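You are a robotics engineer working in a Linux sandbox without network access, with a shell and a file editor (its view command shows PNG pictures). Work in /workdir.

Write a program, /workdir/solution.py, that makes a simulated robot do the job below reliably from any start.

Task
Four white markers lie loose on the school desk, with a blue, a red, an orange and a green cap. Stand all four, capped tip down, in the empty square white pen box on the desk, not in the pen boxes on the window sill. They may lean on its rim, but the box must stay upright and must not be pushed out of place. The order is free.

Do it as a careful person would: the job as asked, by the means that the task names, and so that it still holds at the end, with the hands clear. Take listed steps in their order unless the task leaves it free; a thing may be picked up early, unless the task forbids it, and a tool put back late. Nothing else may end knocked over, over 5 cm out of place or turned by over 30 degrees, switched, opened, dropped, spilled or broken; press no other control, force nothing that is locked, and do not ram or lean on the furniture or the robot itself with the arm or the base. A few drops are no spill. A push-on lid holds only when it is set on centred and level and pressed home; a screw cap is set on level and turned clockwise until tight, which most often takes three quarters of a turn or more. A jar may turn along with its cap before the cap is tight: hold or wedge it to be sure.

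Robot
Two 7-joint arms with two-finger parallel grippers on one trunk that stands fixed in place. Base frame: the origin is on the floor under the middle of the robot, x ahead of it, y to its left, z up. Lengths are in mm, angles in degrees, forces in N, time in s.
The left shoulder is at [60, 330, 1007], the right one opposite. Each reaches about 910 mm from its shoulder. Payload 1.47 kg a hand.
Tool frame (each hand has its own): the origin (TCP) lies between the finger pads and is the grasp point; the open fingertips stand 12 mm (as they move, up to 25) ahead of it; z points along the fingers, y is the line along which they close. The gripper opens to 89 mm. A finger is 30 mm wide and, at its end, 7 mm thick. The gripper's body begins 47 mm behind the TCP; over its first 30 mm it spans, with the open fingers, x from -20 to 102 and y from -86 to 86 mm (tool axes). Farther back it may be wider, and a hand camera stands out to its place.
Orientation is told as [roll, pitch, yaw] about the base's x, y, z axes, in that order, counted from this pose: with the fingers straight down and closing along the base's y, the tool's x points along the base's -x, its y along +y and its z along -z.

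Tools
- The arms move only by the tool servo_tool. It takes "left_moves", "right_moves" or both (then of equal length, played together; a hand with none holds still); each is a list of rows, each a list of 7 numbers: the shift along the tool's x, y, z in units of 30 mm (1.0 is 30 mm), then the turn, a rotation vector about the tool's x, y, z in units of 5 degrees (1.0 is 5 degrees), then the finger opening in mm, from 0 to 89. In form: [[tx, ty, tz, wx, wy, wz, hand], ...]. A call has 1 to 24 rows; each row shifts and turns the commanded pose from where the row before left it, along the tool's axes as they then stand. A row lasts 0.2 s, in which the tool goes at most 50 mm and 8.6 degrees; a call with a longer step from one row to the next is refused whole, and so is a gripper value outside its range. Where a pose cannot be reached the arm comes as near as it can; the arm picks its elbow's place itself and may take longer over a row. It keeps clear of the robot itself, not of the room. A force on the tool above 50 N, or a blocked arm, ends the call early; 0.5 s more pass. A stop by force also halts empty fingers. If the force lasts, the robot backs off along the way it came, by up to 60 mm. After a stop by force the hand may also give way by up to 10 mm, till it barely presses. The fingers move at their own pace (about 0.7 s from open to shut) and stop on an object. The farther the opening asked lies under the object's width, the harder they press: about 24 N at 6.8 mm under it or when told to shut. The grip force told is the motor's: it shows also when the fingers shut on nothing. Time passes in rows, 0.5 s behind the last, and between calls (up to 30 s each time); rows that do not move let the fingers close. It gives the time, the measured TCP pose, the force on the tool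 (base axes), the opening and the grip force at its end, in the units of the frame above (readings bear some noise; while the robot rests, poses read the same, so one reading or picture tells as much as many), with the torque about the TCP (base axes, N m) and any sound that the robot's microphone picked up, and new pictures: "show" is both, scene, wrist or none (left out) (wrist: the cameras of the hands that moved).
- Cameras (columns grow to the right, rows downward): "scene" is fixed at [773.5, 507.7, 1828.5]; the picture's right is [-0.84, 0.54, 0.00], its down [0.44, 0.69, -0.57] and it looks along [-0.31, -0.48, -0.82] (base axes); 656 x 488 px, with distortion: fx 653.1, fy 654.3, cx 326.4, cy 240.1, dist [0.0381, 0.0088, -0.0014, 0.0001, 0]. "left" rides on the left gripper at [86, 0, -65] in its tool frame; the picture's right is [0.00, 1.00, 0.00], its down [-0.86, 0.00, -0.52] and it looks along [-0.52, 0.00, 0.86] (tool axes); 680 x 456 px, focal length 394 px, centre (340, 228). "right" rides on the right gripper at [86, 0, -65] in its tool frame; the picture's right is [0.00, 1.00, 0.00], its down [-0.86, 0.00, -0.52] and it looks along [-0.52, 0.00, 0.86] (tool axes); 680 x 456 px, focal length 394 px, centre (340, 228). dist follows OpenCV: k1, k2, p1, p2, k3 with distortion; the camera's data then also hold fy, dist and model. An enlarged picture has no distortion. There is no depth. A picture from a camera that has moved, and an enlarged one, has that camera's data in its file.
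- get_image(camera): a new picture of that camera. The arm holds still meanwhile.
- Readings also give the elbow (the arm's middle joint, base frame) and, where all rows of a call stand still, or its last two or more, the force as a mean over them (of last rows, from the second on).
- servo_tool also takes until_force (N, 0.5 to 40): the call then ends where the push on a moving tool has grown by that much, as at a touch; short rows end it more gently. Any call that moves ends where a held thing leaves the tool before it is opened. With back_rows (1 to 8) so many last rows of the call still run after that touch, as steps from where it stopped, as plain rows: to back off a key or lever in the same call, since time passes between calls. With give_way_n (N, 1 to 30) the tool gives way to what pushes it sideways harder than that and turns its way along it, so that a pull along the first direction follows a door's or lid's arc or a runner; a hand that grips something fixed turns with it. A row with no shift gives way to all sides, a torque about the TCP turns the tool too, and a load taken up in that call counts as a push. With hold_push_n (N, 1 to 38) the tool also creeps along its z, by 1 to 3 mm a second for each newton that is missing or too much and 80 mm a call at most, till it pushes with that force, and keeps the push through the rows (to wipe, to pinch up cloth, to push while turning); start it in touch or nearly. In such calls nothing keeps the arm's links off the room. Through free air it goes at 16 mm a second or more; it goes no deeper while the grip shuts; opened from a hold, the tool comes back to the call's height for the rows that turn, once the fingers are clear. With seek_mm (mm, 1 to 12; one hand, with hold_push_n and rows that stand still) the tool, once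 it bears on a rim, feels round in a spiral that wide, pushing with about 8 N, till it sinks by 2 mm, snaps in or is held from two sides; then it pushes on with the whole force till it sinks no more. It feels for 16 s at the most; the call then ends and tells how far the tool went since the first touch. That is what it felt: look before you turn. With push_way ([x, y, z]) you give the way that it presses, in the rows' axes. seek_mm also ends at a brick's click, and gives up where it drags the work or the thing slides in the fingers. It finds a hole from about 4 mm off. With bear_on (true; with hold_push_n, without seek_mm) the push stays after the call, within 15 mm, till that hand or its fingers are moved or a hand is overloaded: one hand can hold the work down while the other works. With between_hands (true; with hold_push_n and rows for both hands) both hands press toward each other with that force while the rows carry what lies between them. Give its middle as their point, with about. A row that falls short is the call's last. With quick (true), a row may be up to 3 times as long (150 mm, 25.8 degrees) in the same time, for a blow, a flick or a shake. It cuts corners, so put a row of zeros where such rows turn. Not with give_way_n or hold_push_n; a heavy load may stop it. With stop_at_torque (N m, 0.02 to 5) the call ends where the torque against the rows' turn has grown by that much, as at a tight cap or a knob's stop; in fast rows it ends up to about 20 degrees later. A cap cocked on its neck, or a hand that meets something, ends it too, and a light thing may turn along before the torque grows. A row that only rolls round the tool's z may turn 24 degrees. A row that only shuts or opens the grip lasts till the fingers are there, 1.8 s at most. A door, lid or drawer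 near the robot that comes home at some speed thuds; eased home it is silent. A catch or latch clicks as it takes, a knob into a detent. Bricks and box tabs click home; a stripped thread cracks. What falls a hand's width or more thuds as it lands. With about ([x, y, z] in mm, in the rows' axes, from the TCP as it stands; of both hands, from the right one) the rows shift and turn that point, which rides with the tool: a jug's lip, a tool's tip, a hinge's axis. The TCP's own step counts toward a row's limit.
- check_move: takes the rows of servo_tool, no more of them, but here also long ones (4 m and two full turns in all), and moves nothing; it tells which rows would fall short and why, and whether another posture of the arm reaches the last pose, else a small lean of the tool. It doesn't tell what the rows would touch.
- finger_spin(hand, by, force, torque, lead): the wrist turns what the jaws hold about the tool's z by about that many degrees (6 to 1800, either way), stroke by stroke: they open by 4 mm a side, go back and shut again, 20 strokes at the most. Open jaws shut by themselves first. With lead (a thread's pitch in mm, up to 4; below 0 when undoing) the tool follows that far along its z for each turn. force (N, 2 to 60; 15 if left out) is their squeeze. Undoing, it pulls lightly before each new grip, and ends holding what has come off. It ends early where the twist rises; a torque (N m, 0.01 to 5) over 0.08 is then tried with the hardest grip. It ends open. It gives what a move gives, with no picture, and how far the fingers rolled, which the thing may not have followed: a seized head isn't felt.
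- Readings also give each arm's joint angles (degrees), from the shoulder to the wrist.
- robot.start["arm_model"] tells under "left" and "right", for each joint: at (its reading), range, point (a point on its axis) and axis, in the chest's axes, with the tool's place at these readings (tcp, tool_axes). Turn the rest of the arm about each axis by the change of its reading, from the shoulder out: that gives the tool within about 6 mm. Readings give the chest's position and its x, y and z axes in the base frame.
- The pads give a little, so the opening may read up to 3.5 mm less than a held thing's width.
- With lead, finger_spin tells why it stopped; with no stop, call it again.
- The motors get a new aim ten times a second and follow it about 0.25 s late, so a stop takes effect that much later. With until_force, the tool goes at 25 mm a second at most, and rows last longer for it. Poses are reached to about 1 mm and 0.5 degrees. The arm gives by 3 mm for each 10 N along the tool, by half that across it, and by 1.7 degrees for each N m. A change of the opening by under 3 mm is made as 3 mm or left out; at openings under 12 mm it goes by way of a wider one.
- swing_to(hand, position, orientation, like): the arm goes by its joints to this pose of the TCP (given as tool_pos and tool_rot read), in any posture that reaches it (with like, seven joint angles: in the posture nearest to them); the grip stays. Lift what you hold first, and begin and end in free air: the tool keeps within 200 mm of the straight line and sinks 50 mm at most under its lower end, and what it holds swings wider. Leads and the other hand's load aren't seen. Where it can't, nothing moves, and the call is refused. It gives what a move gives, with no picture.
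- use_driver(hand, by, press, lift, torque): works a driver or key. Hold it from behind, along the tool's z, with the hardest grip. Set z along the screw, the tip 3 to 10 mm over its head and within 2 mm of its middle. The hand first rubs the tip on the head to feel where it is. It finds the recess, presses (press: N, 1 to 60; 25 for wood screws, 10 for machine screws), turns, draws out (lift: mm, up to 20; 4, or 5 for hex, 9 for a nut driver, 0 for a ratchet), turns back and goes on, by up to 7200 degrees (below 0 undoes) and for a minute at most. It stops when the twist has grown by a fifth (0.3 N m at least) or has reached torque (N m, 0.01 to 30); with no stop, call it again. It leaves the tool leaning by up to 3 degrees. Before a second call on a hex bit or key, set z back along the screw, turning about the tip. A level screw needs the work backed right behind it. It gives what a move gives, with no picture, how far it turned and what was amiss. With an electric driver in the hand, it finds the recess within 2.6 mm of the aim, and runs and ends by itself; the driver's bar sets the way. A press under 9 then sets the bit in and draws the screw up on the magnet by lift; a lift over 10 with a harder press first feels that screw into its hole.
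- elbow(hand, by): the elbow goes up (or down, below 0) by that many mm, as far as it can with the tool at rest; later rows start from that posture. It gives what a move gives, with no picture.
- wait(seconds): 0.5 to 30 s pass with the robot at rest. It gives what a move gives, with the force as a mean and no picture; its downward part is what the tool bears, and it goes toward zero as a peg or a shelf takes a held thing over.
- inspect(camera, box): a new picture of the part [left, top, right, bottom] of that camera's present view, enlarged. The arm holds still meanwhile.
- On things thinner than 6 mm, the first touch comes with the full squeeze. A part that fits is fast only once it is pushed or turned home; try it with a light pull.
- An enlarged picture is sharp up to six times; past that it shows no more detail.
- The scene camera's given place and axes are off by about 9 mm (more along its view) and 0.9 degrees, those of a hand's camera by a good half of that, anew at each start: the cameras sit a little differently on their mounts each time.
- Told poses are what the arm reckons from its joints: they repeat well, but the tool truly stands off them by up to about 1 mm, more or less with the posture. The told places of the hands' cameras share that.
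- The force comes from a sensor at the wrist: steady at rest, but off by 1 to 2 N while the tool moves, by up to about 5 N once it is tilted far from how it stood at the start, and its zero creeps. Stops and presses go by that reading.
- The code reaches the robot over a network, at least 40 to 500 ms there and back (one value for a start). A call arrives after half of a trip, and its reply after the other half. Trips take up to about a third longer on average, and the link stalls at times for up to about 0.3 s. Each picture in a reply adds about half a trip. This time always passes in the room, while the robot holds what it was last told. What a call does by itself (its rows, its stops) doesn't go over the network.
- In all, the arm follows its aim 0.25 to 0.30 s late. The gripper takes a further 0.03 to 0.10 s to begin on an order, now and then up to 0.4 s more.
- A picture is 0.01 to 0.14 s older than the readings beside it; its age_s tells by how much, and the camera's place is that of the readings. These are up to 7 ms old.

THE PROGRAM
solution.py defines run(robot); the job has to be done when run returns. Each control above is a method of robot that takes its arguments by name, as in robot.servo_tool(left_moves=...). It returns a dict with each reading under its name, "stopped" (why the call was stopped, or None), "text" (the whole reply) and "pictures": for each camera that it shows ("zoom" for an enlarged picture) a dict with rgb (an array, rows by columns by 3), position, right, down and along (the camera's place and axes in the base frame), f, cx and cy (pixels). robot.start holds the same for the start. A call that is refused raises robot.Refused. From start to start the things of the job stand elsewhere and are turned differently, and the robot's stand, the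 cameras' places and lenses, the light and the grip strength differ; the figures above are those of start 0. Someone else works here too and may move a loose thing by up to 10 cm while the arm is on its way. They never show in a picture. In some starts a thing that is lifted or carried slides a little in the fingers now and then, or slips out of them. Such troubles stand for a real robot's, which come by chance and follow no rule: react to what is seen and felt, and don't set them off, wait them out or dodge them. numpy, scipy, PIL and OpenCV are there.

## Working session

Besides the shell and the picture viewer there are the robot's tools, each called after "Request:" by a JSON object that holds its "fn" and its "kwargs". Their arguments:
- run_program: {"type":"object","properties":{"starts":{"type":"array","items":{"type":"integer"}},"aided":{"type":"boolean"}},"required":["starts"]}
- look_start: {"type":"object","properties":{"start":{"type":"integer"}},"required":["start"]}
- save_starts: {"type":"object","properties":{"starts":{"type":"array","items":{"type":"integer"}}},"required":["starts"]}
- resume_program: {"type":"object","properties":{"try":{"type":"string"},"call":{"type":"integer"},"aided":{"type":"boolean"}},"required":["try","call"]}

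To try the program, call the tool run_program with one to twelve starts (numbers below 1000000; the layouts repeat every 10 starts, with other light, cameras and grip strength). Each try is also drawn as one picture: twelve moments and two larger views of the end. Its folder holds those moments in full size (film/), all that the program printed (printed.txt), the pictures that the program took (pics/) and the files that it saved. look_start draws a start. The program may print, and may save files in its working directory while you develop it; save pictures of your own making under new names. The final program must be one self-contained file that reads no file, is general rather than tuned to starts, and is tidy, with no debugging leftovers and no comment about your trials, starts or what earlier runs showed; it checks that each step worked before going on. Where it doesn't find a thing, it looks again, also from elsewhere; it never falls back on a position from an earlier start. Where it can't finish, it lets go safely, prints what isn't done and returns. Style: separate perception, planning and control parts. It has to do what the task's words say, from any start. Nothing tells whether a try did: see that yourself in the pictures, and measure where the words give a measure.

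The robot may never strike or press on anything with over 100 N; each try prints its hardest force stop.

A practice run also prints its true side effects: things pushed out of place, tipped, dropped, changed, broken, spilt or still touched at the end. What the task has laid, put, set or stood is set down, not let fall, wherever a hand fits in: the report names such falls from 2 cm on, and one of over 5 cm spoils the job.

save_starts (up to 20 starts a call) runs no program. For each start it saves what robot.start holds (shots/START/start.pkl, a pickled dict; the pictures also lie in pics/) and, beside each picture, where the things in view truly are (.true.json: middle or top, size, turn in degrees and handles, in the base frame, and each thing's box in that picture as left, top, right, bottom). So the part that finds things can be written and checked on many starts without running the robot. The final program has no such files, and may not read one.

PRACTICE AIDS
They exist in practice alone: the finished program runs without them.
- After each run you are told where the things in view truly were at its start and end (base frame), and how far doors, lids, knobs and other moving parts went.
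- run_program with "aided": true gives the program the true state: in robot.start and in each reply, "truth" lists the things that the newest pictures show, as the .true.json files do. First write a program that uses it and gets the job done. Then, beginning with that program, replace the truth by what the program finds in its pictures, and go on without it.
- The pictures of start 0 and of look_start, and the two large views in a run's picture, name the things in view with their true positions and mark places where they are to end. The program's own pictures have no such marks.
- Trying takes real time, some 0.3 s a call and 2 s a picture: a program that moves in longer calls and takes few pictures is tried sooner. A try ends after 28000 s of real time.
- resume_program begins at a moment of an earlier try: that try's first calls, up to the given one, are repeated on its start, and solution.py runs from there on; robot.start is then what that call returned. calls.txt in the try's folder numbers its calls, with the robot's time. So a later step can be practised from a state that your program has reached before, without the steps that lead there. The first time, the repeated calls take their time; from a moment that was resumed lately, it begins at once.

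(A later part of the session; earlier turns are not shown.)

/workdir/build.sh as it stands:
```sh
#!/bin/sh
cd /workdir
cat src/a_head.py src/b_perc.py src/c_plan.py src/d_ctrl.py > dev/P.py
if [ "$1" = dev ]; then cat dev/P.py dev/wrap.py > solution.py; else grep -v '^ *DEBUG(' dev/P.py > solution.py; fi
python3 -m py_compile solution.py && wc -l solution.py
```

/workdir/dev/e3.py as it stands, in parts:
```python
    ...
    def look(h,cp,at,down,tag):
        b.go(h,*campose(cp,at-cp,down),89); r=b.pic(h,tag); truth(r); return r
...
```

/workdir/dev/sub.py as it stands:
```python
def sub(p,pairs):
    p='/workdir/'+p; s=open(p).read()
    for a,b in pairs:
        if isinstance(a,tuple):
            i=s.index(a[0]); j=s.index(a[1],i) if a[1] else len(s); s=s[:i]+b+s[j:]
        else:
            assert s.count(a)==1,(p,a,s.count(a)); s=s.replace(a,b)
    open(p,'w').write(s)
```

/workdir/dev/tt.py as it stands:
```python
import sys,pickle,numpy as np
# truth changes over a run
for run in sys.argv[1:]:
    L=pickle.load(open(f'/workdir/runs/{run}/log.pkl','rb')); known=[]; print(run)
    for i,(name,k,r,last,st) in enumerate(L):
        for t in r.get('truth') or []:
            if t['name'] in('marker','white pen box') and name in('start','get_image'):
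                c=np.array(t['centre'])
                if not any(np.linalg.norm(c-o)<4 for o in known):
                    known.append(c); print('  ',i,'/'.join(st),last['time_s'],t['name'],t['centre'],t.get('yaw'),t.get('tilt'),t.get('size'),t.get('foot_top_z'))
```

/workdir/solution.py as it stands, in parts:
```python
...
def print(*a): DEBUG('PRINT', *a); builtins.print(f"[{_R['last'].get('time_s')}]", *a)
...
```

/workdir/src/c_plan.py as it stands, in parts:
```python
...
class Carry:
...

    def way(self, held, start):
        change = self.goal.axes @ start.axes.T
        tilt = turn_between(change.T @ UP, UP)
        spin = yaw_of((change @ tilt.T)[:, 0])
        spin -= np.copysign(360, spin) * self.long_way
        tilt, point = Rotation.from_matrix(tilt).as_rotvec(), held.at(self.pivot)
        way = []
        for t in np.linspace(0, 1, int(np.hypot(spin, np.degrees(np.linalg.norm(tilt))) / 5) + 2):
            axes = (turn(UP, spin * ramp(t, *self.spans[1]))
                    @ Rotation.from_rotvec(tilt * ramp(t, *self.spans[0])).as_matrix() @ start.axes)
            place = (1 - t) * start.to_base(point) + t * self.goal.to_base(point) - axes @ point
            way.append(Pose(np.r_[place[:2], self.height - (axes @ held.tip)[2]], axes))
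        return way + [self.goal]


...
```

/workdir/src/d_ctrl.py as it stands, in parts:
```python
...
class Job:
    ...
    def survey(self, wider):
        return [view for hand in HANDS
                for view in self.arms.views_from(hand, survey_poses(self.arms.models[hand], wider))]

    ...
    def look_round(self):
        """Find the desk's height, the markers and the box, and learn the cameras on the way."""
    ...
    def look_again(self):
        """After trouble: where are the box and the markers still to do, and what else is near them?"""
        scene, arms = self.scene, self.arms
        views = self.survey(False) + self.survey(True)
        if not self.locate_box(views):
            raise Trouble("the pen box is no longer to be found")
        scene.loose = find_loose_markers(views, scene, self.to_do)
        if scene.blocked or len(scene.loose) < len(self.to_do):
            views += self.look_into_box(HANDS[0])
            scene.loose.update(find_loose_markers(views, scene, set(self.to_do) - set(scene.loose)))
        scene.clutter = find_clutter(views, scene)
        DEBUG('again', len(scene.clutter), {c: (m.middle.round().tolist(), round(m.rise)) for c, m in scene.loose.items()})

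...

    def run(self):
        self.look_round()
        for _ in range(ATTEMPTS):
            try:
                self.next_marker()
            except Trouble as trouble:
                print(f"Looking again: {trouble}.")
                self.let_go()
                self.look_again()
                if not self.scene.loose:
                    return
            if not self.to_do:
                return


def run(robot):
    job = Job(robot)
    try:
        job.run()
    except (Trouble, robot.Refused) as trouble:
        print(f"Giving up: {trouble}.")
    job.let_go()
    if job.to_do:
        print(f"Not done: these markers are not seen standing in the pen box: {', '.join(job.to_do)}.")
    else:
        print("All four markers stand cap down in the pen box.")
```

Request:
{"fn": "run_program", "kwargs": {"starts": [41,45,47,48,49,50,51,52,53,54,56,57], "aided": true}}

```text
start 41: the program ran to its end; ended at 355 s after 183 calls; force stops 0; side effects: none; picture: runs/012_start41/film.png
truly, at the start (base frame, mm): marker middle [587.0, 85.0, 728.0], turned -4.0 degrees; white pen box middle [745.0, 2.0, 770.0], turned 84.0 degrees; marker middle [557.0, 2.0, 728.0], turned -6.0 degrees; marker middle [557.0, -66.0, 728.0], turned -6.0 degrees; marker middle [559.0, -192.0, 728.0], turned 9.0 degrees
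truly, at the end (base frame, mm): marker middle [743.0, -19.0, 788.0], turned -5.0 degrees; white pen box middle [746.0, 2.0, 770.0], turned 84.0 degrees; marker middle [766.0, 20.0, 789.0], turned 2.0 degrees; marker middle [763.0, -22.0, 789.0], turned 3.0 degrees; marker middle [747.0, 24.0, 788.0], turned -10.0 degrees
truly, parts that move: lamp shade turns from -50 (shut) to 50 (open) degrees: 0 at the start, 0 to 0 on the way, 0 at the end; stapler arm turns from 0 (shut) to 16 (open) degrees: -0 at the start, -0 to -0 on the way, -0 at the end; clear bead case lid turns from 0 (shut) to 105 (open) degrees: -0 at the start, -0 to -0 on the way, -0 at the end
[64.9] Looking again: the blue marker is no longer under the hand.
[354.8] All four markers stand cap down in the pen box.

start 45: the program ran to its end; ended at 355 s after 183 calls; force stops 0; side effects: none; picture: runs/012_start45/film.png
truly, at the start (base frame, mm): marker middle [637.0, 85.0, 728.0], turned -4.0 degrees; white pen box middle [741.0, -4.0, 770.0], turned 130.0 degrees; marker middle [607.0, 2.0, 728.0], turned -6.0 degrees; marker middle [607.0, -66.0, 728.0], turned -6.0 degrees; marker middle [609.0, -192.0, 728.0], turned 9.0 degrees
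truly, at the end (base frame, mm): marker middle [737.0, -34.0, 789.0], turned 10.0 degrees; white pen box middle [744.0, -4.0, 770.0], turned 130.0 degrees; marker middle [774.0, -6.0, 789.0], turned -4.0 degrees; marker middle [742.0, 25.0, 788.0], turned 1.0 degrees; marker middle [755.0, -7.0, 788.0], turned -9.0 degrees
truly, parts that move: lamp shade turns from -50 (shut) to 50 (open) degrees: 0 at the start, 0 to 0 on the way, 0 at the end; stapler arm turns from 0 (shut) to 16 (open) degrees: -0 at the start, -0 to -0 on the way, -0 at the end; clear bead case lid turns from 0 (shut) to 105 (open) degrees: -0 at the start, -0 to -0 on the way, -0 at the end
[122.8] Looking again: the blue marker is no longer under the hand.
[355.1] All four markers stand cap down in the pen box.

start 47: the program ran to its end; ended at 356 s after 192 calls; force stops 0; side effects: none; picture: runs/012_start47/film.png
truly, at the start (base frame, mm): marker middle [587.0, 135.0, 728.0], turned -4.0 degrees; white pen box middle [704.0, 23.0, 770.0], turned -179.0 degrees; marker middle [557.0, 52.0, 728.0], turned -6.0 degrees; marker middle [557.0, -16.0, 728.0], turned -6.0 degrees; marker middle [559.0, -142.0, 728.0], turned 9.0 degrees; pink paper middle [680.0, -330.0, 732.0], its own corners [[538.0, -233.0, 732.0], [542.0, -433.0, 732.0], [822.0, -428.0, 732.0], [818.0, -228.0, 732.0]], 100% lying open; pink folder middle [675.0, -330.0, 726.0], turned -88.0 degrees
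truly, at the end (base frame, mm): marker middle [704.0, 2.0, 788.0], turned 15.0 degrees; white pen box middle [705.0, 23.0, 770.0], turned -179.0 degrees; marker middle [723.0, 47.0, 789.0], turned -2.0 degrees; marker middle [724.0, 1.0, 789.0], turned 5.0 degrees; marker middle [703.0, 45.0, 788.0], turned -11.0 degrees; pink paper middle [680.0, -330.0, 732.0], its own corners [[538.0, -233.0, 732.0], [542.0, -433.0, 732.0], [822.0, -428.0, 732.0], [818.0, -228.0, 732.0]], 100% lying open; pink folder middle [675.0, -330.0, 726.0], turned -88.0 degrees
truly, parts that move: lamp shade turns from -50 (shut) to 50 (open) degrees: 0 at the start, 0 to 0 on the way, 0 at the end; lamp boom turns from -20 (shut) to 35 (open) degrees: -0.1 at the start, -0.1 to -0.1 on the way, -0.1 at the end; clear bead case lid turns from 0 (shut) to 105 (open) degrees: -0 at the start, -0 to -0 on the way, -0 at the end; stapler arm turns from 0 (shut) to 16 (open) degrees: -0 at the start, -0 to -0 on the way, -0 at the end
[195.2] Looking again: the marker is no longer between the fingers.
[356.0] All four markers stand cap down in the pen box.

start 48: the program ran to its end; ended at 393 s after 222 calls; force stops 0; side effects: none; picture: runs/012_start48/film.png
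truly, at the start (base frame, mm): marker middle [537.0, 185.0, 728.0], turned -4.0 degrees; white pen box middle [630.0, 21.0, 770.0], turned -96.0 degrees; marker middle [507.0, 102.0, 728.0], turned -6.0 degrees; marker middle [507.0, 34.0, 728.0], turned -6.0 degrees; marker middle [509.0, -92.0, 728.0], turned 9.0 degrees; plywood offcut middle [708.0, 309.0, 729.0], turned -115.0 degrees
truly, at the end (base frame, mm): marker middle [633.0, 43.0, 788.0], turned -4.0 degrees; white pen box middle [632.0, 21.0, 770.0], turned -96.0 degrees; marker middle [650.0, -3.0, 789.0], turned -2.0 degrees; marker middle [654.0, 41.0, 789.0], turned -4.0 degrees; marker middle [628.0, -1.0, 788.0], turned 4.0 degrees; pink paper middle [630.0, -280.0, 732.0], its own corners [[488.0, -183.0, 732.0], [492.0, -383.0, 732.0], [772.0, -378.0, 732.0], [768.0, -178.0, 732.0]], 100% lying open; pink folder middle [625.0, -280.0, 726.0], turned -88.0 degrees
truly, parts that move: lamp shade turns from -50 (shut) to 50 (open) degrees: 0 at the start, 0 to 0 on the way, 0 at the end; clear bead case lid turns from 0 (shut) to 105 (open) degrees: -0 at the start, -0 to -0 on the way, -0 at the end; lamp arm turns from -25 (shut) to 15 (open) degrees: -0 at the start, -0 to -0 on the way, -0 at the end
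[127.4] Looking again: the fingers did not close on the red marker's tail.
[297.5] Looking again: the blue marker is no longer under the hand.
[392.9] All four markers stand cap down in the pen box.

start 49: the program ran to its end; ended at 415 s after 203 calls; force stops 0; side effects: none; picture: runs/012_start49/film.png
truly, at the start (base frame, mm): marker middle [637.0, 185.0, 728.0], turned -4.0 degrees; white pen box middle [730.0, 30.0, 770.0], turned 91.0 degrees; marker middle [607.0, 102.0, 728.0], turned -6.0 degrees; marker middle [607.0, 34.0, 728.0], turned -6.0 degrees; marker middle [609.0, -92.0, 728.0], turned 9.0 degrees
truly, at the end (base frame, mm): marker middle [731.0, 9.0, 788.0], turned 12.0 degrees; white pen box middle [731.0, 29.0, 770.0], turned 91.0 degrees; marker middle [750.0, 53.0, 789.0], turned -2.0 degrees; marker middle [730.0, 52.0, 788.0], turned -3.0 degrees; marker middle [749.0, 9.0, 789.0], turned -9.0 degrees
truly, parts that move: lamp shade turns from -50 (shut) to 50 (open) degrees: 0 at the start, 0 to 0 on the way, 0 at the end
[72.2] Looking again: the orange marker is no longer under the hand.
[414.8] All four markers stand cap down in the pen box.

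start 50: the program ran to its end; ended at 383 s after 181 calls; force stops 0; side effects: none; picture: runs/012_start50/film.png
truly, at the start (base frame, mm): marker middle [537.0, 86.0, 728.0], turned -4.0 degrees; white pen box middle [628.0, -8.0, 770.0], turned 91.0 degrees; marker middle [507.0, 2.0, 728.0], turned -6.0 degrees; marker middle [507.0, -66.0, 728.0], turned -6.0 degrees; marker middle [509.0, -192.0, 728.0], turned 9.0 degrees
truly, at the end (base frame, mm): marker middle [648.0, -30.0, 788.0], turned -1.0 degrees; white pen box middle [630.0, -8.0, 770.0], turned 91.0 degrees; marker middle [648.0, 15.0, 789.0], turned -4.0 degrees; marker middle [628.0, -29.0, 788.0], turned 1.0 degrees; marker middle [628.0, 13.0, 788.0], turned -11.0 degrees; pink paper middle [630.0, -380.0, 732.0], its own corners [[488.0, -282.0, 732.0], [492.0, -482.0, 732.0], [772.0, -478.0, 732.0], [768.0, -278.0, 732.0]], 100% lying open; paper tape roll middle [584.0, 439.0, 731.0], turned -86.0 degrees; pink folder middle [625.0, -380.0, 726.0], turned -88.0 degrees; twine reel middle [692.0, -215.0, 736.0], turned -86.0 degrees
truly, parts that move: lamp shade turns from -50 (shut) to 50 (open) degrees: 0 at the start, 0 to 0 on the way, 0 at the end; stapler arm turns from 0 (shut) to 16 (open) degrees: -0 at the start, -0 to -0 on the way, -0 at the end; clear bead case lid turns from 0 (shut) to 105 (open) degrees: -0 at the start, -0 to -0 on the way, -0 at the end
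[134.0] Looking again: the blue marker is no longer under the hand.
[382.5] All four markers stand cap down in the pen box.

start 51: the program ran to its end; ended at 352 s after 183 calls; force stops 0; side effects: none; picture: runs/012_start51/film.png
truly, at the start (base frame, mm): marker middle [587.0, 86.0, 728.0], turned -4.0 degrees; white pen box middle [745.0, 2.0, 770.0], turned 84.0 degrees; marker middle [557.0, 2.0, 728.0], turned -6.0 degrees; marker middle [557.0, -66.0, 728.0], turned -6.0 degrees; marker middle [559.0, -192.0, 728.0], turned 9.0 degrees
truly, at the end (base frame, mm): marker middle [768.0, 23.0, 789.0], turned -6.0 degrees; white pen box middle [747.0, 2.0, 770.0], turned 85.0 degrees; marker middle [763.0, -22.0, 789.0], turned 3.0 degrees; marker middle [742.0, -19.0, 788.0], turned 4.0 degrees; marker middle [747.0, 24.0, 788.0], turned -9.0 degrees
truly, parts that move: lamp shade turns from -50 (shut) to 50 (open) degrees: 0 at the start, 0 to 0 on the way, 0 at the end; stapler arm turns from 0 (shut) to 16 (open) degrees: -0 at the start, -0 to -0 on the way, -0 at the end; clear bead case lid turns from 0 (shut) to 105 (open) degrees: -0 at the start, -0 to -0 on the way, -0 at the end
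[125.6] Looking again: the red marker is no longer under the hand.
[351.8] All four markers stand cap down in the pen box.

start 52: the program ran to its end; ended at 395 s after 189 calls; force stops 0; side effects: none; picture: runs/012_start52/film.png
truly, at the start (base frame, mm): marker middle [587.0, 85.0, 728.0], turned -4.0 degrees; white pen box middle [773.0, -22.0, 770.0], turned -2.0 degrees; marker middle [557.0, 2.0, 728.0], turned -6.0 degrees; marker middle [557.0, -66.0, 728.0], turned -6.0 degrees; marker middle [559.0, -192.0, 728.0], turned 9.0 degrees; twine reel middle [742.0, -215.0, 736.0], turned -86.0 degrees; pink paper middle [680.0, -380.0, 732.0], its own corners [[538.0, -283.0, 732.0], [542.0, -483.0, 732.0], [822.0, -478.0, 732.0], [818.0, -278.0, 732.0]], 100% lying open; pink folder middle [675.0, -380.0, 726.0], turned -88.0 degrees
truly, at the end (base frame, mm): marker middle [793.0, 1.0, 789.0], turned -2.0 degrees; white pen box middle [774.0, -22.0, 770.0], turned -2.0 degrees; marker middle [772.0, -43.0, 788.0], turned -4.0 degrees; marker middle [792.0, -45.0, 788.0], turned 5.0 degrees; marker middle [773.0, 0.0, 788.0], turned -10.0 degrees
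truly, parts that move: lamp shade turns from -50 (shut) to 50 (open) degrees: 0 at the start, 0 to 0 on the way, 0 at the end; stapler arm turns from 0 (shut) to 16 (open) degrees: -0 at the start, -0 to -0 on the way, -0 at the end; clear bead case lid turns from 0 (shut) to 105 (open) degrees: -0 at the start, -0 to -0 on the way, -0 at the end
[134.1] Looking again: the red marker is no longer under the hand.
[395.0] All four markers stand cap down in the pen box.

start 53: the program ran to its end; ended at 328 s after 150 calls; force stops 0; side effects: none; picture: runs/012_start53/film.png
truly, at the start (base frame, mm): marker middle [587.0, 135.0, 728.0], turned -4.0 degrees; white pen box middle [723.0, 50.0, 770.0], turned -43.0 degrees; marker middle [557.0, 52.0, 728.0], turned -6.0 degrees; marker middle [557.0, -16.0, 728.0], turned -6.0 degrees; marker middle [559.0, -142.0, 728.0], turned 9.0 degrees; twine reel middle [742.0, -165.0, 736.0], turned -86.0 degrees; pink paper middle [680.0, -330.0, 732.0], its own corners [[538.0, -233.0, 732.0], [542.0, -433.0, 732.0], [822.0, -428.0, 732.0], [818.0, -228.0, 732.0]], 100% lying open; pink folder middle [675.0, -330.0, 726.0], turned -88.0 degrees
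truly, at the end (base frame, mm): marker middle [755.0, 51.0, 789.0], turned 0.0 degrees; white pen box middle [724.0, 50.0, 770.0], turned -43.0 degrees; marker middle [724.0, 23.0, 789.0], turned -1.0 degrees; marker middle [720.0, 81.0, 789.0], turned 4.0 degrees; marker middle [735.0, 53.0, 788.0], turned 2.0 degrees; pink paper middle [680.0, -330.0, 732.0], its own corners [[538.0, -233.0, 732.0], [542.0, -433.0, 732.0], [822.0, -428.0, 732.0], [818.0, -228.0, 732.0]], 100% lying open; pink folder middle [675.0, -330.0, 726.0], turned -88.0 degrees
truly, parts that move: lamp shade turns from -50 (shut) to 50 (open) degrees: 0 at the start, 0 to 0 on the way, 0 at the end
[328.3] All four markers stand cap down in the pen box.

start 54: the program ran to its end; ended at 294 s after 147 calls; force stops 0; side effects: none; picture: runs/012_start54/film.png
truly, at the start (base frame, mm): marker middle [587.0, 135.0, 728.0], turned -4.0 degrees; white pen box middle [714.0, 15.0, 770.0], turned -133.0 degrees; marker middle [557.0, 52.0, 728.0], turned -6.0 degrees; marker middle [557.0, -16.0, 728.0], turned -6.0 degrees; marker middle [559.0, -142.0, 728.0], turned 9.0 degrees; pink paper middle [680.0, -330.0, 732.0], its own corners [[538.0, -233.0, 732.0], [542.0, -433.0, 732.0], [822.0, -428.0, 732.0], [818.0, -228.0, 732.0]], 100% lying open; pink folder middle [675.0, -330.0, 726.0], turned -88.0 degrees
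truly, at the end (base frame, mm): marker middle [711.0, 45.0, 789.0], turned -1.0 degrees; white pen box middle [716.0, 15.0, 770.0], turned -133.0 degrees; marker middle [714.0, -14.0, 789.0], turned -4.0 degrees; marker middle [746.0, 16.0, 789.0], turned 3.0 degrees; marker middle [731.0, 8.0, 788.0], turned -10.0 degrees; pink paper middle [680.0, -330.0, 732.0], its own corners [[538.0, -233.0, 732.0], [542.0, -433.0, 732.0], [822.0, -428.0, 732.0], [818.0, -228.0, 732.0]], 100% lying open; pink folder middle [675.0, -330.0, 726.0], turned -88.0 degrees
truly, parts that move: lamp shade turns from -50 (shut) to 50 (open) degrees: 0 at the start, 0 to 0 on the way, 0 at the end; clear bead case lid turns from 0 (shut) to 105 (open) degrees: -0 at the start, -0 to -0 on the way, -0 at the end
[293.5] All four markers stand cap down in the pen box.

start 56: the program ran to its end; ended at 304 s after 156 calls; force stops 0; side effects: none; picture: runs/012_start56/film.png
truly, at the start (base frame, mm): marker middle [637.0, 185.0, 728.0], turned -4.0 degrees; white pen box middle [759.0, 90.0, 770.0], turned 29.0 degrees; marker middle [607.0, 102.0, 728.0], turned -6.0 degrees; marker middle [607.0, 34.0, 728.0], turned -6.0 degrees; marker middle [609.0, -92.0, 728.0], turned 9.0 degrees
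truly, at the end (base frame, mm): marker middle [765.0, 120.0, 789.0], turned 10.0 degrees; white pen box middle [761.0, 90.0, 770.0], turned 29.0 degrees; marker middle [789.0, 82.0, 789.0], turned -2.0 degrees; marker middle [748.0, 63.0, 789.0], turned -2.0 degrees; marker middle [772.0, 88.0, 789.0], turned -11.0 degrees
truly, parts that move: lamp shade turns from -50 (shut) to 50 (open) degrees: 0 at the start, 0 to 0 on the way, 0 at the end
[304.4] All four markers stand cap down in the pen box.

start 57: the program ran to its end; ended at 416 s after 225 calls; force stops 0; side effects: none; picture: runs/012_start57/film.png
truly, at the start (base frame, mm): marker middle [587.0, 135.0, 728.0], turned -4.0 degrees; white pen box middle [704.0, 23.0, 770.0], turned -179.0 degrees; marker middle [557.0, 52.0, 728.0], turned -6.0 degrees; marker middle [557.0, -16.0, 728.0], turned -6.0 degrees; marker middle [559.0, -142.0, 728.0], turned 9.0 degrees
truly, at the end (base frame, mm): marker middle [706.0, 4.0, 788.0], turned -4.0 degrees; white pen box middle [707.0, 22.0, 770.0], turned -177.0 degrees; marker middle [725.0, 46.0, 789.0], turned -2.0 degrees; marker middle [725.0, 2.0, 788.0], turned 2.0 degrees; marker middle [704.0, 45.0, 788.0], turned -11.0 degrees; pink paper middle [680.0, -330.0, 732.0], its own corners [[538.0, -233.0, 732.0], [542.0, -433.0, 732.0], [822.0, -428.0, 732.0], [818.0, -228.0, 732.0]], 100% lying open; pink folder middle [675.0, -330.0, 726.0], turned -88.0 degrees
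truly, parts that move: lamp shade turns from -50 (shut) to 50 (open) degrees: 0 at the start, 0 to 0 on the way, 0 at the end; lamp boom turns from -20 (shut) to 35 (open) degrees: -0.1 at the start, -0.1 to -0.1 on the way, -0.1 at the end
[68.7] Looking again: the red marker is no longer under the hand.
[259.6] Looking again: the marker is no longer between the fingers.
[415.9] All four markers stand cap down in the pen box.
```

```bash
cd /workdir/dev; grep -n -B14 -A3 "did not close" ../runs/012_start48/trace.txt | cut -c1-190; cd ..; python3 dev/tt.py 012_start48 | head -30; grep -h count runs/012_*/trace.txt | awk '$2!=$3' ; grep -h "^seat" runs/012_*/trace.txt | awk '{print $3}' | sort -n | tr '\n' ' '; grep -h "^held" runs/012_*/trace.txt | awk '{print $2}' | sort -n | head -8| tr '\n' ' '; grep -h "^close_up" runs/012_*/trace.txt | sort -k2 -n | head -24 | tr '\n' ' '
```

```text
68-PLAN red left Marker(tip=array([444.66715237, 113.64638308, 729.57200518]), axis=array([ 0.98210966, -0.18830987,  0.        ])) Marker(tip=array([120.        ,   0.        ,  19.26929841
69-60 next_marker/grasp/move servo left t117.9 p[484.8, 105.6, 895.4] r[0.2, 0.3, -11.0] q[-46, 36, 84, 118, -40, 64, -134] g36.0 F[-0.3, 0.2, -0.1] 
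70-61 next_marker/grasp/view get_i right
71-62 next_marker/grasp/close_up/view get_i left
72-close_up 0.73 1.8
73-63 next_marker/grasp/move servo left t120.3 p[561.8, 89.6, 773.8] r[-0.1, -0.3, -11.1] q[-24, 52, 59, 104, -54, 57, -133] g36.0 F[-0.3, 0.0, -0.3] 
74-64 next_marker/grasp/close_up/view get_i left
75-close_up 0.74 2.5
76-65 next_marker/grasp/feel servo left t123.9 p[561.6, 89.4, 744.9] r[-0.1, -0.3, -11.0] q[-22, 54, 56, 104, -56, 54, -131] g36.0 F[-0.5, -0.2, 0.6] stopped in row 14 (left hand): the force
77-66 next_marker/grasp/move servo left t124.7 p[561.9, 89.6, 747.9] r[-0.1, -0.4, -11.0] q[-22, 54, 56, 104, -56, 54, -132] g36.0 F[0.0, -0.2, -0.1] 
78-67 next_marker/grasp/set_fingers servo left t126.0 p[561.8, 89.5, 747.7] r[-0.1, -0.4, -11.1] q[-22, 54, 56, 104, -56, 54, -132] g15.9 F[-0.2, 0.0, -0.3] 
79-68 next_marker/grasp/close_up/view get_i left
80-close_up 0.19 4.1
81-69 next_marker/grasp/set_fingers servo left t127.4 p[561.6, 89.5, 747.7] r[-0.2, -0.1, -11.1] q[-22, 54, 56, 104, -56, 55, -132] g36.0 F[-0.2, -0.2, 0.0] 
82:PRINT Looking again: the fingers did not close on the red marker's tail.
83-70 let_go/park/move servo left t130.4 p[400.0, 239.4, 1067.7] r[-0.2, -0.2, -11.1] q[-92, 47, 132, 122, -33, 92, -143] g36.0 F[0.2, 0.2, -0.3] 
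84-71 let_go/park/move servo right t133.6 p[399.7, -239.4, 1066.6] r[0.0, 0.1, -7.9] q[78, -40, -45, 123, -27, 88, -130] g88.8 F[0.4, 0.2, -0.1] 
85-72 look_again/survey/views_from/reaches check left every row is in reach
012_start48
   0  0.0 marker [537.0, 185.0, 728.0] -4.0 90 [16.0, 16.0, 129.0] [720.0, 736.0]
   0  0.0 white pen box [630.0, 21.0, 770.0] -96.0 0 [75.0, 75.0, 100.0] [720.0, 820.0]
   0  0.0 marker [507.0, 102.0, 728.0] -6.0 90 [16.0, 16.0, 129.0] [720.0, 736.0]
   0  0.0 marker [507.0, 34.0, 728.0] -6.0 90 [16.0, 16.0, 129.0] [720.0, 736.0]
   0  0.0 marker [509.0, -92.0, 728.0] 9.0 90 [16.0, 16.0, 129.0] [720.0, 736.0]
   40 next_marker/insert/aim/view 78.5 marker [636.0, 29.0, 939.0] -2.0 180 [16.0, 16.0, 129.0] [875.0, 1004.0]
   51 next_marker/look_into_box/views_from/view 98.8 marker [653.0, 42.0, 789.0] -3.0 167 [16.0, 16.0, 129.0] [724.0, 854.0]
   110 next_marker/insert/aim/view 196.7 marker [635.0, 11.0, 939.0] -2.0 180 [16.0, 16.0, 129.0] [874.0, 1003.0]
   121 next_marker/look_into_box/views_from/view 216.5 marker [649.0, -3.0, 789.0] -1.0 168 [16.0, 16.0, 129.0] [723.0, 854.0]
   141 next_marker/insert/aim/view 251.8 marker [622.0, 17.0, 939.0] 4.0 176 [16.0, 16.0, 129.0] [874.0, 1004.0]
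   152 next_marker/look_into_box/views_from/view 270.6 marker [627.0, 0.0, 788.0] 4.0 163 [16.0, 16.0, 129.0] [723.0, 853.0]
   165 next_marker/grasp/close_up/view 297.5 marker [531.0, 124.0, 728.0] 2.0 90 [16.0, 16.0, 129.0] [720.0, 736.0]
   170 look_again/survey/views_from/view 305.7 marker [528.0, 86.0, 728.0] 3.0 90 [16.0, 16.0, 129.0] [720.0, 736.0]
   205 next_marker/grasp/close_up/view 355.4 marker [532.0, 86.0, 728.0] 157.0 90 [16.0, 16.0, 129.0] [720.0, 736.0]
   208 next_marker/insert/aim/view 364.2 marker [624.0, 29.0, 939.0] -3.0 179 [16.0, 16.0, 129.0] [874.0, 1004.0]
   219 next_marker/look_into_box/views_from/view 383.9 marker [633.0, 43.0, 788.0] -4.0 164 [16.0, 16.0, 129.0] [723.0, 853.0]
-2.3 -2.0 -0.8 -0.8 -0.6 0.2 0.3 0.3 0.5 0.6 0.7 0.8 0.9 1.0 1.0 1.2 1.2 1.2 1.3 1.3 1.4 1.4 1.5 1.6 1.6 1.6 1.8 1.8 1.9 1.9 2.0 2.1 2.1 2.2 2.2 2.3 2.3 2.5 2.6 2.7 2.8 3.0 3.1 3.2 3.5 3.9 4.2 4.3 0.49 0.5 0.5 0.56 0.57 0.57 0.57 0.58 close_up 0.0 11.4 close_up 0.0 14.6 close_up 0.0 15.9 close_up 0.0 19.4 close_up 0.0 20.1 close_up 0.0 8.8 close_up 0.12 10.2 close_up 0.19 3.0 close_up 0.19 4.1 close_up 0.31 4.6 close_up 0.35 2.4 close_up 0.36 3.7 close_up 0.37 2.4 close_up 0.44 2.6 close_up 0.53 1.0 close_up 0.53 1.5 close_up 0.53 1.7 close_up 0.53 2.1 close_up 0.54 0.8 close_up 0.56 2.4 close_up 0.58 2.3 close_up 0.59 1.5 close_up 0.59 1.9 close_up 0.6 0.4 
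```

```bash
cd /workdir; ./build.sh; awk 'length>120{print FILENAME": "FNR": "length}' solution.py; cat > dev/unused.py <<'E'
import ast,re,collections
s=open('/workdir/solution.py').read(); t=ast.parse(s)
use=collections.Counter()
for n in ast.walk(t):
    if isinstance(n,ast.Name) and isinstance(n.ctx,ast.Load): use[n.id]+=1
    if isinstance(n,ast.Attribute) and isinstance(n.ctx,ast.Load): use[n.attr]+=1
for n in ast.walk(t):
    if isinstance(n,(ast.FunctionDef,ast.ClassDef)):
        if not use[n.name] and not n.name.startswith('__'): print('unused def',n.name)
    if isinstance(n,ast.FunctionDef):
        loads={x.id for x in ast.walk(n) if isinstance(x,ast.Name) and isinstance(x.ctx,ast.Load)}
        for x in ast.walk(n):
            if isinstance(x,ast.Name) and isinstance(x.ctx,ast.Store) and x.id not in loads and x.id!='_': print('unused local',n.name,x.id)
        for a in n.args.args:
            if a.arg not in loads and a.arg!='self': print('unused arg',n.name,a.arg)
    if isinstance(n,(ast.Import,ast.ImportFrom)):
        for a in n.names:
            if not use[a.asname or a.name]: print('unused import',a.name)
    if isinstance(n,ast.AnnAssign) and not use[n.target.id]: print('unused field',n.target.id)
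for n in t.body:
    if isinstance(n,ast.Assign):
        for x in ast.walk(n.targets[0]):
            if isinstance(x,ast.Name) and not use[x.id]: print('unused const',x.id)
print([n.name for n in ast.walk(t) if isinstance(n,ast.FunctionDef) and not ast.get_docstring(n) and n.end_lineno-n.lineno>6])
E
python3 dev/unused.py; grep -n -i -E "truth|debug|open\(|start [0-9]|trial" solution.py
```

```text
1540 solution.py
unused local look_again arms
['run', '_make_layer', '_not_hidden', '__init__', 'way', 'run']
```

```bash
cd /workdir/dev; cat > p5.py <<'E'
from sub import sub
sub('src/d_ctrl.py',[
('''        scene, arms = self.scene, self.arms
        views = self.survey(False) + self.survey(True)''','''        scene = self.scene
        views = self.survey(False) + self.survey(True)'''),
('''    def run(self):
        self.look_round()''','''    def run(self):
        """Fetch one marker after the other. After any trouble, go on from a fresh look."""
        self.look_round()'''),
('''def run(robot):
''','''def run(robot):
    """Do the job, leave the hands clear and tell how it went."""
'''),
])
sub('src/c_plan.py',[
('''    def way(self, held, start):
''','''    def way(self, held, start):
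        """The tool's poses from a start pose on, for a marker held like this."""
'''),
])
E
python3 p5.py; cd ..; ./build.sh; python3 dev/unused.py; cp solution.py dev/final_v1.py; sed -n 1180,1200p solution.py; md5sum solution.py
```

```text
1543 solution.py
['_make_layer', '_not_hidden', '__init__']


# ======================================================================================
# Control
# ======================================================================================

TOUCH = 3.0    # N
ATTEMPTS = 16  # at fetching a marker, for all four together


class Trouble(Exception):
    """A step did not work."""


class Arms:
    """The robot's two hands: their moves along paths of poses, their fingers and their cameras."""

    def __init__(self, robot):
        self.robot, self.readings = robot, robot.start
        chest = Pose(np.array(robot.start["chest position"]), np.array(robot.start["chest axes"]).T)
        self.models = {hand: ArmModel(hand, robot.start["arm_model"][hand], chest) for hand in HANDS}
441b53229896b1c83004bcb6d630652b  solution.py
```

Request:
{"fn": "run_program", "kwargs": {"starts": [100,211,322,433,544,655,766,877,988,1099]}}

```text
start 100: the program ran to its end; ended at 1067 s after 552 calls; force stops 0; side effects: none; picture: runs/013_start100/film.png
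truly, at the start (base frame, mm): marker middle [537.0, 85.0, 728.0], turned -4.0 degrees; white pen box middle [628.0, -8.0, 770.0], turned 91.0 degrees; marker middle [507.0, 2.0, 728.0], turned -6.0 degrees; marker middle [507.0, -66.0, 728.0], turned -6.0 degrees; marker middle [509.0, -192.0, 728.0], turned 9.0 degrees; twine reel middle [692.0, -215.0, 736.0], turned -86.0 degrees; pink paper middle [630.0, -380.0, 732.0], its own corners [[488.0, -283.0, 732.0], [492.0, -483.0, 732.0], [772.0, -478.0, 732.0], [768.0, -278.0, 732.0]], 100% lying open; pink folder middle [625.0, -380.0, 726.0], turned -88.0 degrees; button middle [731.0, -148.0, 722.0], turned -73.0 degrees; button middle [734.0, -116.0, 722.0], turned -99.0 degrees; button middle [732.0, -81.0, 722.0], turned -96.0 degrees
truly, at the end (base frame, mm): marker middle [537.0, 85.0, 728.0], turned -4.0 degrees; white pen box middle [628.0, -8.0, 770.0], turned 91.0 degrees; marker middle [507.0, 2.0, 728.0], turned -6.0 degrees; marker middle [507.0, -66.0, 728.0], turned -6.0 degrees; marker middle [509.0, -192.0, 728.0], turned 9.0 degrees; pink paper middle [630.0, -380.0, 732.0], its own corners [[488.0, -283.0, 732.0], [492.0, -483.0, 732.0], [772.0, -478.0, 732.0], [768.0, -278.0, 732.0]], 100% lying open; pink folder middle [625.0, -380.0, 726.0], turned -88.0 degrees; twine reel middle [692.0, -215.0, 736.0], turned -86.0 degrees
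truly, parts that move: lamp shade turns from -50 (shut) to 50 (open) degrees: 0 at the start, 0 to 0 on the way, 0 at the end; stapler arm turns from 0 (shut) to 16 (open) degrees: -0 at the start, -0 to -0 on the way, -0 at the end; clear bead case lid turns from 0 (shut) to 105 (open) degrees: -0 at the start, -0 to -0 on the way, -0 at the end
Looking again: the pen box does not stand where it was seen.
Looking again: the pen box does not stand where it was seen.
Looking again: the pen box does not stand where it was seen.
Looking again: the pen box does not stand where it was seen.
Looking again: the pen box does not stand where it was seen.
Looking again: the pen box does not stand where it was seen.
Looking again: the pen box does not stand where it was seen.
Looking again: the pen box does not stand where it was seen.
Looking again: the pen box does not stand where it was seen.
Looking again: the pen box does not stand where it was seen.
Looking again: the pen box does not stand where it was seen.
Looking again: the pen box does not stand where it was seen.
Looking again: the pen box does not stand where it was seen.
Looking again: the pen box does not stand where it was seen.
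Looking again: the pen box does not stand where it was seen.
Looking again: the pen box does not stand where it was seen.
Not done: these markers are not seen standing in the pen box: red, orange, green, blue.

start 211: the program ran to its end; ended at 342 s after 147 calls; force stops 0; side effects: none; picture: runs/013_start211/film.png
truly, at the start (base frame, mm): marker middle [587.0, 85.0, 728.0], turned -4.0 degrees; white pen box middle [745.0, 2.0, 770.0], turned 84.0 degrees; marker middle [557.0, 2.0, 728.0], turned -6.0 degrees; marker middle [557.0, -66.0, 728.0], turned -6.0 degrees; marker middle [559.0, -192.0, 728.0], turned 9.0 degrees
truly, at the end (base frame, mm): marker middle [768.0, 24.0, 789.0], turned -6.0 degrees; white pen box middle [747.0, 2.0, 770.0], turned 84.0 degrees; marker middle [762.0, -21.0, 788.0], turned 3.0 degrees; marker middle [742.0, -19.0, 788.0], turned 1.0 degrees; marker middle [747.0, 25.0, 788.0], turned -10.0 degrees
truly, parts that move: lamp shade turns from -50 (shut) to 50 (open) degrees: 0 at the start, 0 to 0 on the way, 0 at the end; clear bead case lid turns from 0 (shut) to 105 (open) degrees: -0 at the start, -0 to -0 on the way, -0 at the end
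All four markers stand cap down in the pen box.

start 322: the program ran to its end; ended at 295 s after 149 calls; force stops 0; side effects: none; picture: runs/013_start322/film.png
truly, at the start (base frame, mm): marker middle [587.0, 85.0, 728.0], turned -4.0 degrees; white pen box middle [773.0, -22.0, 770.0], turned -2.0 degrees; marker middle [557.0, 2.0, 728.0], turned -6.0 degrees; marker middle [557.0, -66.0, 728.0], turned -6.0 degrees; marker middle [559.0, -192.0, 728.0], turned 9.0 degrees
truly, at the end (base frame, mm): marker middle [794.0, 0.0, 789.0], turned -3.0 degrees; white pen box middle [774.0, -22.0, 770.0], turned -2.0 degrees; marker middle [792.0, -45.0, 788.0], turned -2.0 degrees; marker middle [771.0, -44.0, 788.0], turned 4.0 degrees; marker middle [774.0, -1.0, 788.0], turned -10.0 degrees
truly, parts that move: lamp shade turns from -50 (shut) to 50 (open) degrees: 0 at the start, 0 to 0 on the way, 0 at the end
All four markers stand cap down in the pen box.

start 433: the program ran to its end; ended at 437 s after 191 calls; force stops 0; side effects: none; picture: runs/013_start433/film.png
truly, at the start (base frame, mm): marker middle [587.0, 135.0, 728.0], turned -4.0 degrees; white pen box middle [723.0, 50.0, 770.0], turned -43.0 degrees; marker middle [557.0, 52.0, 728.0], turned -6.0 degrees; marker middle [557.0, -16.0, 728.0], turned -6.0 degrees; marker middle [559.0, -142.0, 728.0], turned 9.0 degrees; pink paper middle [680.0, -330.0, 732.0], its own corners [[538.0, -233.0, 732.0], [542.0, -433.0, 732.0], [822.0, -428.0, 732.0], [818.0, -228.0, 732.0]], 100% lying open; pink folder middle [675.0, -330.0, 726.0], turned -88.0 degrees; twine reel middle [742.0, -165.0, 736.0], turned -86.0 degrees
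truly, at the end (base frame, mm): marker middle [722.0, 78.0, 789.0], turned 176.0 degrees; white pen box middle [724.0, 50.0, 770.0], turned -43.0 degrees; marker middle [754.0, 51.0, 789.0], turned -2.0 degrees; marker middle [723.0, 22.0, 788.0], turned 3.0 degrees; marker middle [736.0, 50.0, 789.0], turned 4.0 degrees; pink paper middle [680.0, -330.0, 732.0], its own corners [[538.0, -233.0, 732.0], [542.0, -433.0, 732.0], [822.0, -428.0, 732.0], [818.0, -228.0, 732.0]], 100% lying open; pink folder middle [675.0, -330.0, 726.0], turned -88.0 degrees
truly, parts that move: lamp shade turns from -50 (shut) to 50 (open) degrees: 0 at the start, 0 to 0 on the way, 0 at the end; clear bead case lid turns from 0 (shut) to 105 (open) degrees: -0 at the start, -0 to -0 on the way, -0 at the end; stapler arm turns from 0 (shut) to 16 (open) degrees: -0 at the start, -0 to -0 on the way, -0 at the end; lamp boom turns from -20 (shut) to 35 (open) degrees: -0.1 at the start, -0.1 to -0.1 on the way, -0.1 at the end
Looking again: the marker is no longer between the fingers.
All four markers stand cap down in the pen box.

start 544: the program ran to its end; ended at 297 s after 147 calls; force stops 0; side effects: none; picture: runs/013_start544/film.png
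truly, at the start (base frame, mm): marker middle [587.0, 135.0, 728.0], turned -4.0 degrees; white pen box middle [714.0, 15.0, 770.0], turned -133.0 degrees; marker middle [557.0, 52.0, 728.0], turned -6.0 degrees; marker middle [557.0, -16.0, 728.0], turned -6.0 degrees; marker middle [559.0, -142.0, 728.0], turned 9.0 degrees; pink paper middle [680.0, -330.0, 732.0], its own corners [[538.0, -233.0, 732.0], [542.0, -433.0, 732.0], [822.0, -428.0, 732.0], [818.0, -228.0, 732.0]], 100% lying open; pink folder middle [675.0, -330.0, 726.0], turned -88.0 degrees; twine reel middle [742.0, -165.0, 736.0], turned -86.0 degrees
truly, at the end (base frame, mm): marker middle [712.0, 44.0, 789.0], turned -3.0 degrees; white pen box middle [716.0, 15.0, 770.0], turned -133.0 degrees; marker middle [716.0, -13.0, 789.0], turned 0.0 degrees; marker middle [745.0, 16.0, 789.0], turned 3.0 degrees; marker middle [728.0, 16.0, 788.0], turned 3.0 degrees; pink paper middle [680.0, -330.0, 732.0], its own corners [[538.0, -233.0, 732.0], [542.0, -433.0, 732.0], [822.0, -428.0, 732.0], [818.0, -228.0, 732.0]], 100% lying open; pink folder middle [675.0, -330.0, 726.0], turned -88.0 degrees
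truly, parts that move: lamp shade turns from -50 (shut) to 50 (open) degrees: 0 at the start, 0 to 0 on the way, 0 at the end; clear bead case lid turns from 0 (shut) to 105 (open) degrees: -0 at the start, -0 to -0 on the way, -0 at the end
All four markers stand cap down in the pen box.

start 655: the program ran to its end; ended at 362 s after 193 calls; force stops 0; side effects: none; picture: runs/013_start655/film.png
truly, at the start (base frame, mm): marker middle [637.0, 85.0, 728.0], turned -4.0 degrees; white pen box middle [741.0, -4.0, 770.0], turned 130.0 degrees; marker middle [607.0, 2.0, 728.0], turned -6.0 degrees; marker middle [607.0, -66.0, 728.0], turned -6.0 degrees; marker middle [609.0, -192.0, 728.0], turned 9.0 degrees
truly, at the end (base frame, mm): marker middle [744.0, 25.0, 789.0], turned -7.0 degrees; white pen box middle [743.0, -4.0, 770.0], turned 130.0 degrees; marker middle [773.0, -5.0, 789.0], turned -5.0 degrees; marker middle [740.0, -29.0, 788.0], turned 4.0 degrees; marker middle [744.0, -4.0, 786.0], turned -9.0 degrees
truly, parts that move: lamp shade turns from -50 (shut) to 50 (open) degrees: 0 at the start, 0 to 0 on the way, 0 at the end; stapler arm turns from 0 (shut) to 16 (open) degrees: -0 at the start, -0 to -0 on the way, -0 at the end
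Looking again: the marker is no longer between the fingers.
All four markers stand cap down in the pen box.

start 766: the program ran to its end; ended at 404 s after 202 calls; force stops 0; side effects: none; picture: runs/013_start766/film.png
truly, at the start (base frame, mm): marker middle [637.0, 186.0, 728.0], turned -4.0 degrees; white pen box middle [759.0, 90.0, 770.0], turned 29.0 degrees; marker middle [607.0, 102.0, 728.0], turned -6.0 degrees; marker middle [607.0, 34.0, 728.0], turned -6.0 degrees; marker middle [609.0, -92.0, 728.0], turned 9.0 degrees
truly, at the end (base frame, mm): marker middle [765.0, 121.0, 789.0], turned 10.0 degrees; white pen box middle [760.0, 90.0, 770.0], turned 29.0 degrees; marker middle [789.0, 83.0, 789.0], turned -2.0 degrees; marker middle [753.0, 66.0, 788.0], turned -6.0 degrees; marker middle [771.0, 88.0, 789.0], turned 160.0 degrees
truly, parts that move: lamp shade turns from -50 (shut) to 50 (open) degrees: 0 at the start, 0 to 0 on the way, 0 at the end; clear bead case lid turns from 0 (shut) to 105 (open) degrees: -0 at the start, -0 to -0 on the way, -0 at the end
Looking again: the marker is no longer between the fingers.
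All four markers stand cap down in the pen box.

start 877: the program ran to its end; ended at 285 s after 150 calls; force stops 0; side effects: none; picture: runs/013_start877/film.png
truly, at the start (base frame, mm): marker middle [587.0, 135.0, 728.0], turned -4.0 degrees; white pen box middle [704.0, 23.0, 770.0], turned -179.0 degrees; marker middle [557.0, 52.0, 728.0], turned -6.0 degrees; marker middle [557.0, -16.0, 728.0], turned -6.0 degrees; marker middle [559.0, -142.0, 728.0], turned 9.0 degrees
truly, at the end (base frame, mm): marker middle [706.0, 2.0, 788.0], turned -3.0 degrees; white pen box middle [706.0, 23.0, 770.0], turned -179.0 degrees; marker middle [725.0, 47.0, 789.0], turned -4.0 degrees; marker middle [725.0, 1.0, 788.0], turned 1.0 degrees; marker middle [703.0, 45.0, 788.0], turned -11.0 degrees; pink paper middle [680.0, -330.0, 732.0], its own corners [[538.0, -233.0, 732.0], [542.0, -433.0, 732.0], [822.0, -428.0, 732.0], [818.0, -228.0, 732.0]], 100% lying open; pink folder middle [675.0, -330.0, 726.0], turned -88.0 degrees
truly, parts that move: lamp shade turns from -50 (shut) to 50 (open) degrees: 0 at the start, 0 to 0 on the way, 0 at the end
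All four markers stand cap down in the pen box.

start 988: the program ran to its end; ended at 278 s after 149 calls; force stops 0; side effects: none; picture: runs/013_start988/film.png
truly, at the start (base frame, mm): marker middle [537.0, 186.0, 728.0], turned -4.0 degrees; white pen box middle [630.0, 21.0, 770.0], turned -96.0 degrees; marker middle [507.0, 102.0, 728.0], turned -6.0 degrees; marker middle [507.0, 34.0, 728.0], turned -6.0 degrees; marker middle [509.0, -92.0, 728.0], turned 9.0 degrees
truly, at the end (base frame, mm): marker middle [633.0, 43.0, 788.0], turned 9.0 degrees; white pen box middle [631.0, 20.0, 770.0], turned -96.0 degrees; marker middle [649.0, -3.0, 788.0], turned -3.0 degrees; marker middle [652.0, 42.0, 789.0], turned -7.0 degrees; marker middle [627.0, -1.0, 788.0], turned 4.0 degrees; pink paper middle [630.0, -280.0, 732.0], its own corners [[488.0, -182.0, 732.0], [492.0, -382.0, 732.0], [772.0, -378.0, 732.0], [768.0, -178.0, 732.0]], 100% lying open; pink folder middle [625.0, -280.0, 726.0], turned -88.0 degrees
truly, parts that move: lamp shade turns from -50 (shut) to 50 (open) degrees: 0 at the start, 0 to 0 on the way, 0 at the end; stool seat turns from 0 (shut) to 3600 (open) degrees: -0 at the start, -0 to -0 on the way, -0 at the end
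All four markers stand cap down in the pen box.

start 1099: the program ran to its end; ended at 282 s after 150 calls; force stops 0; side effects: none; picture: runs/013_start1099/film.png
truly, at the start (base frame, mm): marker middle [637.0, 185.0, 728.0], turned -4.0 degrees; white pen box middle [730.0, 30.0, 770.0], turned 91.0 degrees; marker middle [607.0, 102.0, 728.0], turned -6.0 degrees; marker middle [607.0, 34.0, 728.0], turned -6.0 degrees; marker middle [609.0, -92.0, 728.0], turned 9.0 degrees
truly, at the end (base frame, mm): marker middle [730.0, 51.0, 788.0], turned 8.0 degrees; white pen box middle [731.0, 30.0, 770.0], turned 91.0 degrees; marker middle [751.0, 8.0, 789.0], turned 1.0 degrees; marker middle [750.0, 52.0, 789.0], turned -2.0 degrees; marker middle [729.0, 8.0, 788.0], turned -8.0 degrees
truly, parts that move: lamp shade turns from -50 (shut) to 50 (open) degrees: 0 at the start, 0 to 0 on the way, 0 at the end
All four markers stand cap down in the pen box.
```

```bash
cd /workdir/runs/013_start100; ls pics | head -60 | tr '\n' ' '; echo; head -45 calls.txt | cut -c1-150; cat pics/$(ls pics | grep json | sed -n 5p)
```

```text
000_left.json 000_left.png 000_right.json 000_right.png 000_scene.json 000_scene.png 004_left.json 004_left.png 007_left.json 007_left.png 013_right.json 013_right.png 015_right.json 015_right.png 022_right.json 022_right.png 026_left.json 026_left.png 038_right.json 038_right.png 044_left.json 044_left.png 047_left.json 047_left.png 051_right.json 051_right.png 054_right.json 054_right.png 059_left.json 059_left.png 061_left.json 061_left.png 066_right.json 066_right.png 068_right.json 068_right.png 078_right.json 078_right.png 084_left.json 084_left.png 086_left.json 086_left.png 091_right.json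 091_right.png 093_right.json 093_right.png 098_left.json 098_left.png 100_left.json 100_left.png 105_right.json 105_right.png 107_right.json 107_right.png 116_right.json 116_right.png 122_left.json 122_left.png 124_left.json 124_left.png 
1 2.0 s servo_tool
2 2.2 s check_move
3 4.6 s servo_tool
4 4.7 s get_image
5 7.9 s servo_tool
6 8.0 s get_image
7 10.3 s servo_tool
8 10.5 s check_move
9 12.6 s servo_tool
10 14.6 s servo_tool
11 14.8 s get_image
12 17.1 s servo_tool
13 17.2 s get_image
14 27.1 s servo_tool
15 30.4 s swing_to
16 30.5 s check_move
17 33.2 s servo_tool
18 33.3 s get_image
19 35.5 s swing_to
20 35.6 s check_move
21 37.6 s servo_tool
22 37.8 s get_image
23 52.0 s servo_tool
24 54.5 s servo_tool
25 59.2 s swing_to
26 59.4 s check_move
27 59.8 s check_move
28 62.0 s servo_tool
29 63.9 s servo_tool
30 66.2 s servo_tool
31 66.3 s get_image
32 69.8 s servo_tool
33 73.1 s servo_tool
34 73.3 s check_move
35 75.7 s servo_tool
36 75.9 s get_image
37 78.2 s servo_tool
38 78.3 s get_image
39 80.7 s servo_tool
40 80.8 s check_move
41 82.5 s servo_tool
42 82.6 s get_image
43 85.0 s servo_tool
44 85.1 s get_image
45 87.6 s servo_tool
{"position": [547.8, 30.8, 1096.2], "right": [-0.888, 0.4134, -0.2015], "down": [0.4215, 0.9068, 0.0028], "along": [0.1838, -0.0825, -0.9795], "f": 394.0, "cx": 340.0, "cy": 228.0, "age_s": 0.121}
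```

```bash
cd /workdir; ./build.sh dev; sed -i 's/^ATTEMPTS = 16/ATTEMPTS = 1/' solution.py
```

```text
1578 solution.py
```

Request:
{"fn": "run_program", "kwargs": {"starts": [100], "aided": true}}

```text
start 100: the program ran to its end; ended at 114 s after 57 calls; force stops 0; side effects: none; picture: runs/014_start100/film.png
truly, at the start (base frame, mm): marker middle [537.0, 85.0, 728.0], turned -4.0 degrees; white pen box middle [628.0, -8.0, 770.0], turned 91.0 degrees; marker middle [507.0, 2.0, 728.0], turned -6.0 degrees; marker middle [507.0, -66.0, 728.0], turned -6.0 degrees; marker middle [509.0, -192.0, 728.0], turned 9.0 degrees; twine reel middle [692.0, -215.0, 736.0], turned -86.0 degrees; pink paper middle [630.0, -380.0, 732.0], its own corners [[488.0, -283.0, 732.0], [492.0, -483.0, 732.0], [772.0, -478.0, 732.0], [768.0, -278.0, 732.0]], 100% lying open; pink folder middle [625.0, -380.0, 726.0], turned -88.0 degrees; button middle [731.0, -148.0, 722.0], turned -73.0 degrees; button middle [734.0, -116.0, 722.0], turned -99.0 degrees; button middle [732.0, -81.0, 722.0], turned -96.0 degrees
truly, at the end (base frame, mm): marker middle [537.0, 85.0, 728.0], turned -4.0 degrees; white pen box middle [628.0, -8.0, 770.0], turned 91.0 degrees; marker middle [507.0, 2.0, 728.0], turned -6.0 degrees; marker middle [507.0, -66.0, 728.0], turned -6.0 degrees; marker middle [509.0, -192.0, 728.0], turned 9.0 degrees; pink paper middle [630.0, -380.0, 732.0], its own corners [[488.0, -283.0, 732.0], [492.0, -483.0, 732.0], [772.0, -478.0, 732.0], [768.0, -278.0, 732.0]], 100% lying open; pink folder middle [625.0, -380.0, 726.0], turned -88.0 degrees; twine reel middle [692.0, -215.0, 736.0], turned -86.0 degrees
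truly, parts that move: lamp shade turns from -50 (shut) to 50 (open) degrees: 0 at the start, 0 to 0 on the way, 0 at the end; stapler arm turns from 0 (shut) to 16 (open) degrees: -0 at the start, -0 to -0 on the way, -0 at the end; clear bead case lid turns from 0 (shut) to 105 (open) degrees: -0 at the start, -0 to -0 on the way, -0 at the end
[64.4] Looking again: the pen box does not stand where it was seen.
[114.1] Not done: these markers are not seen standing in the pen box: red, orange, green, blue.
```

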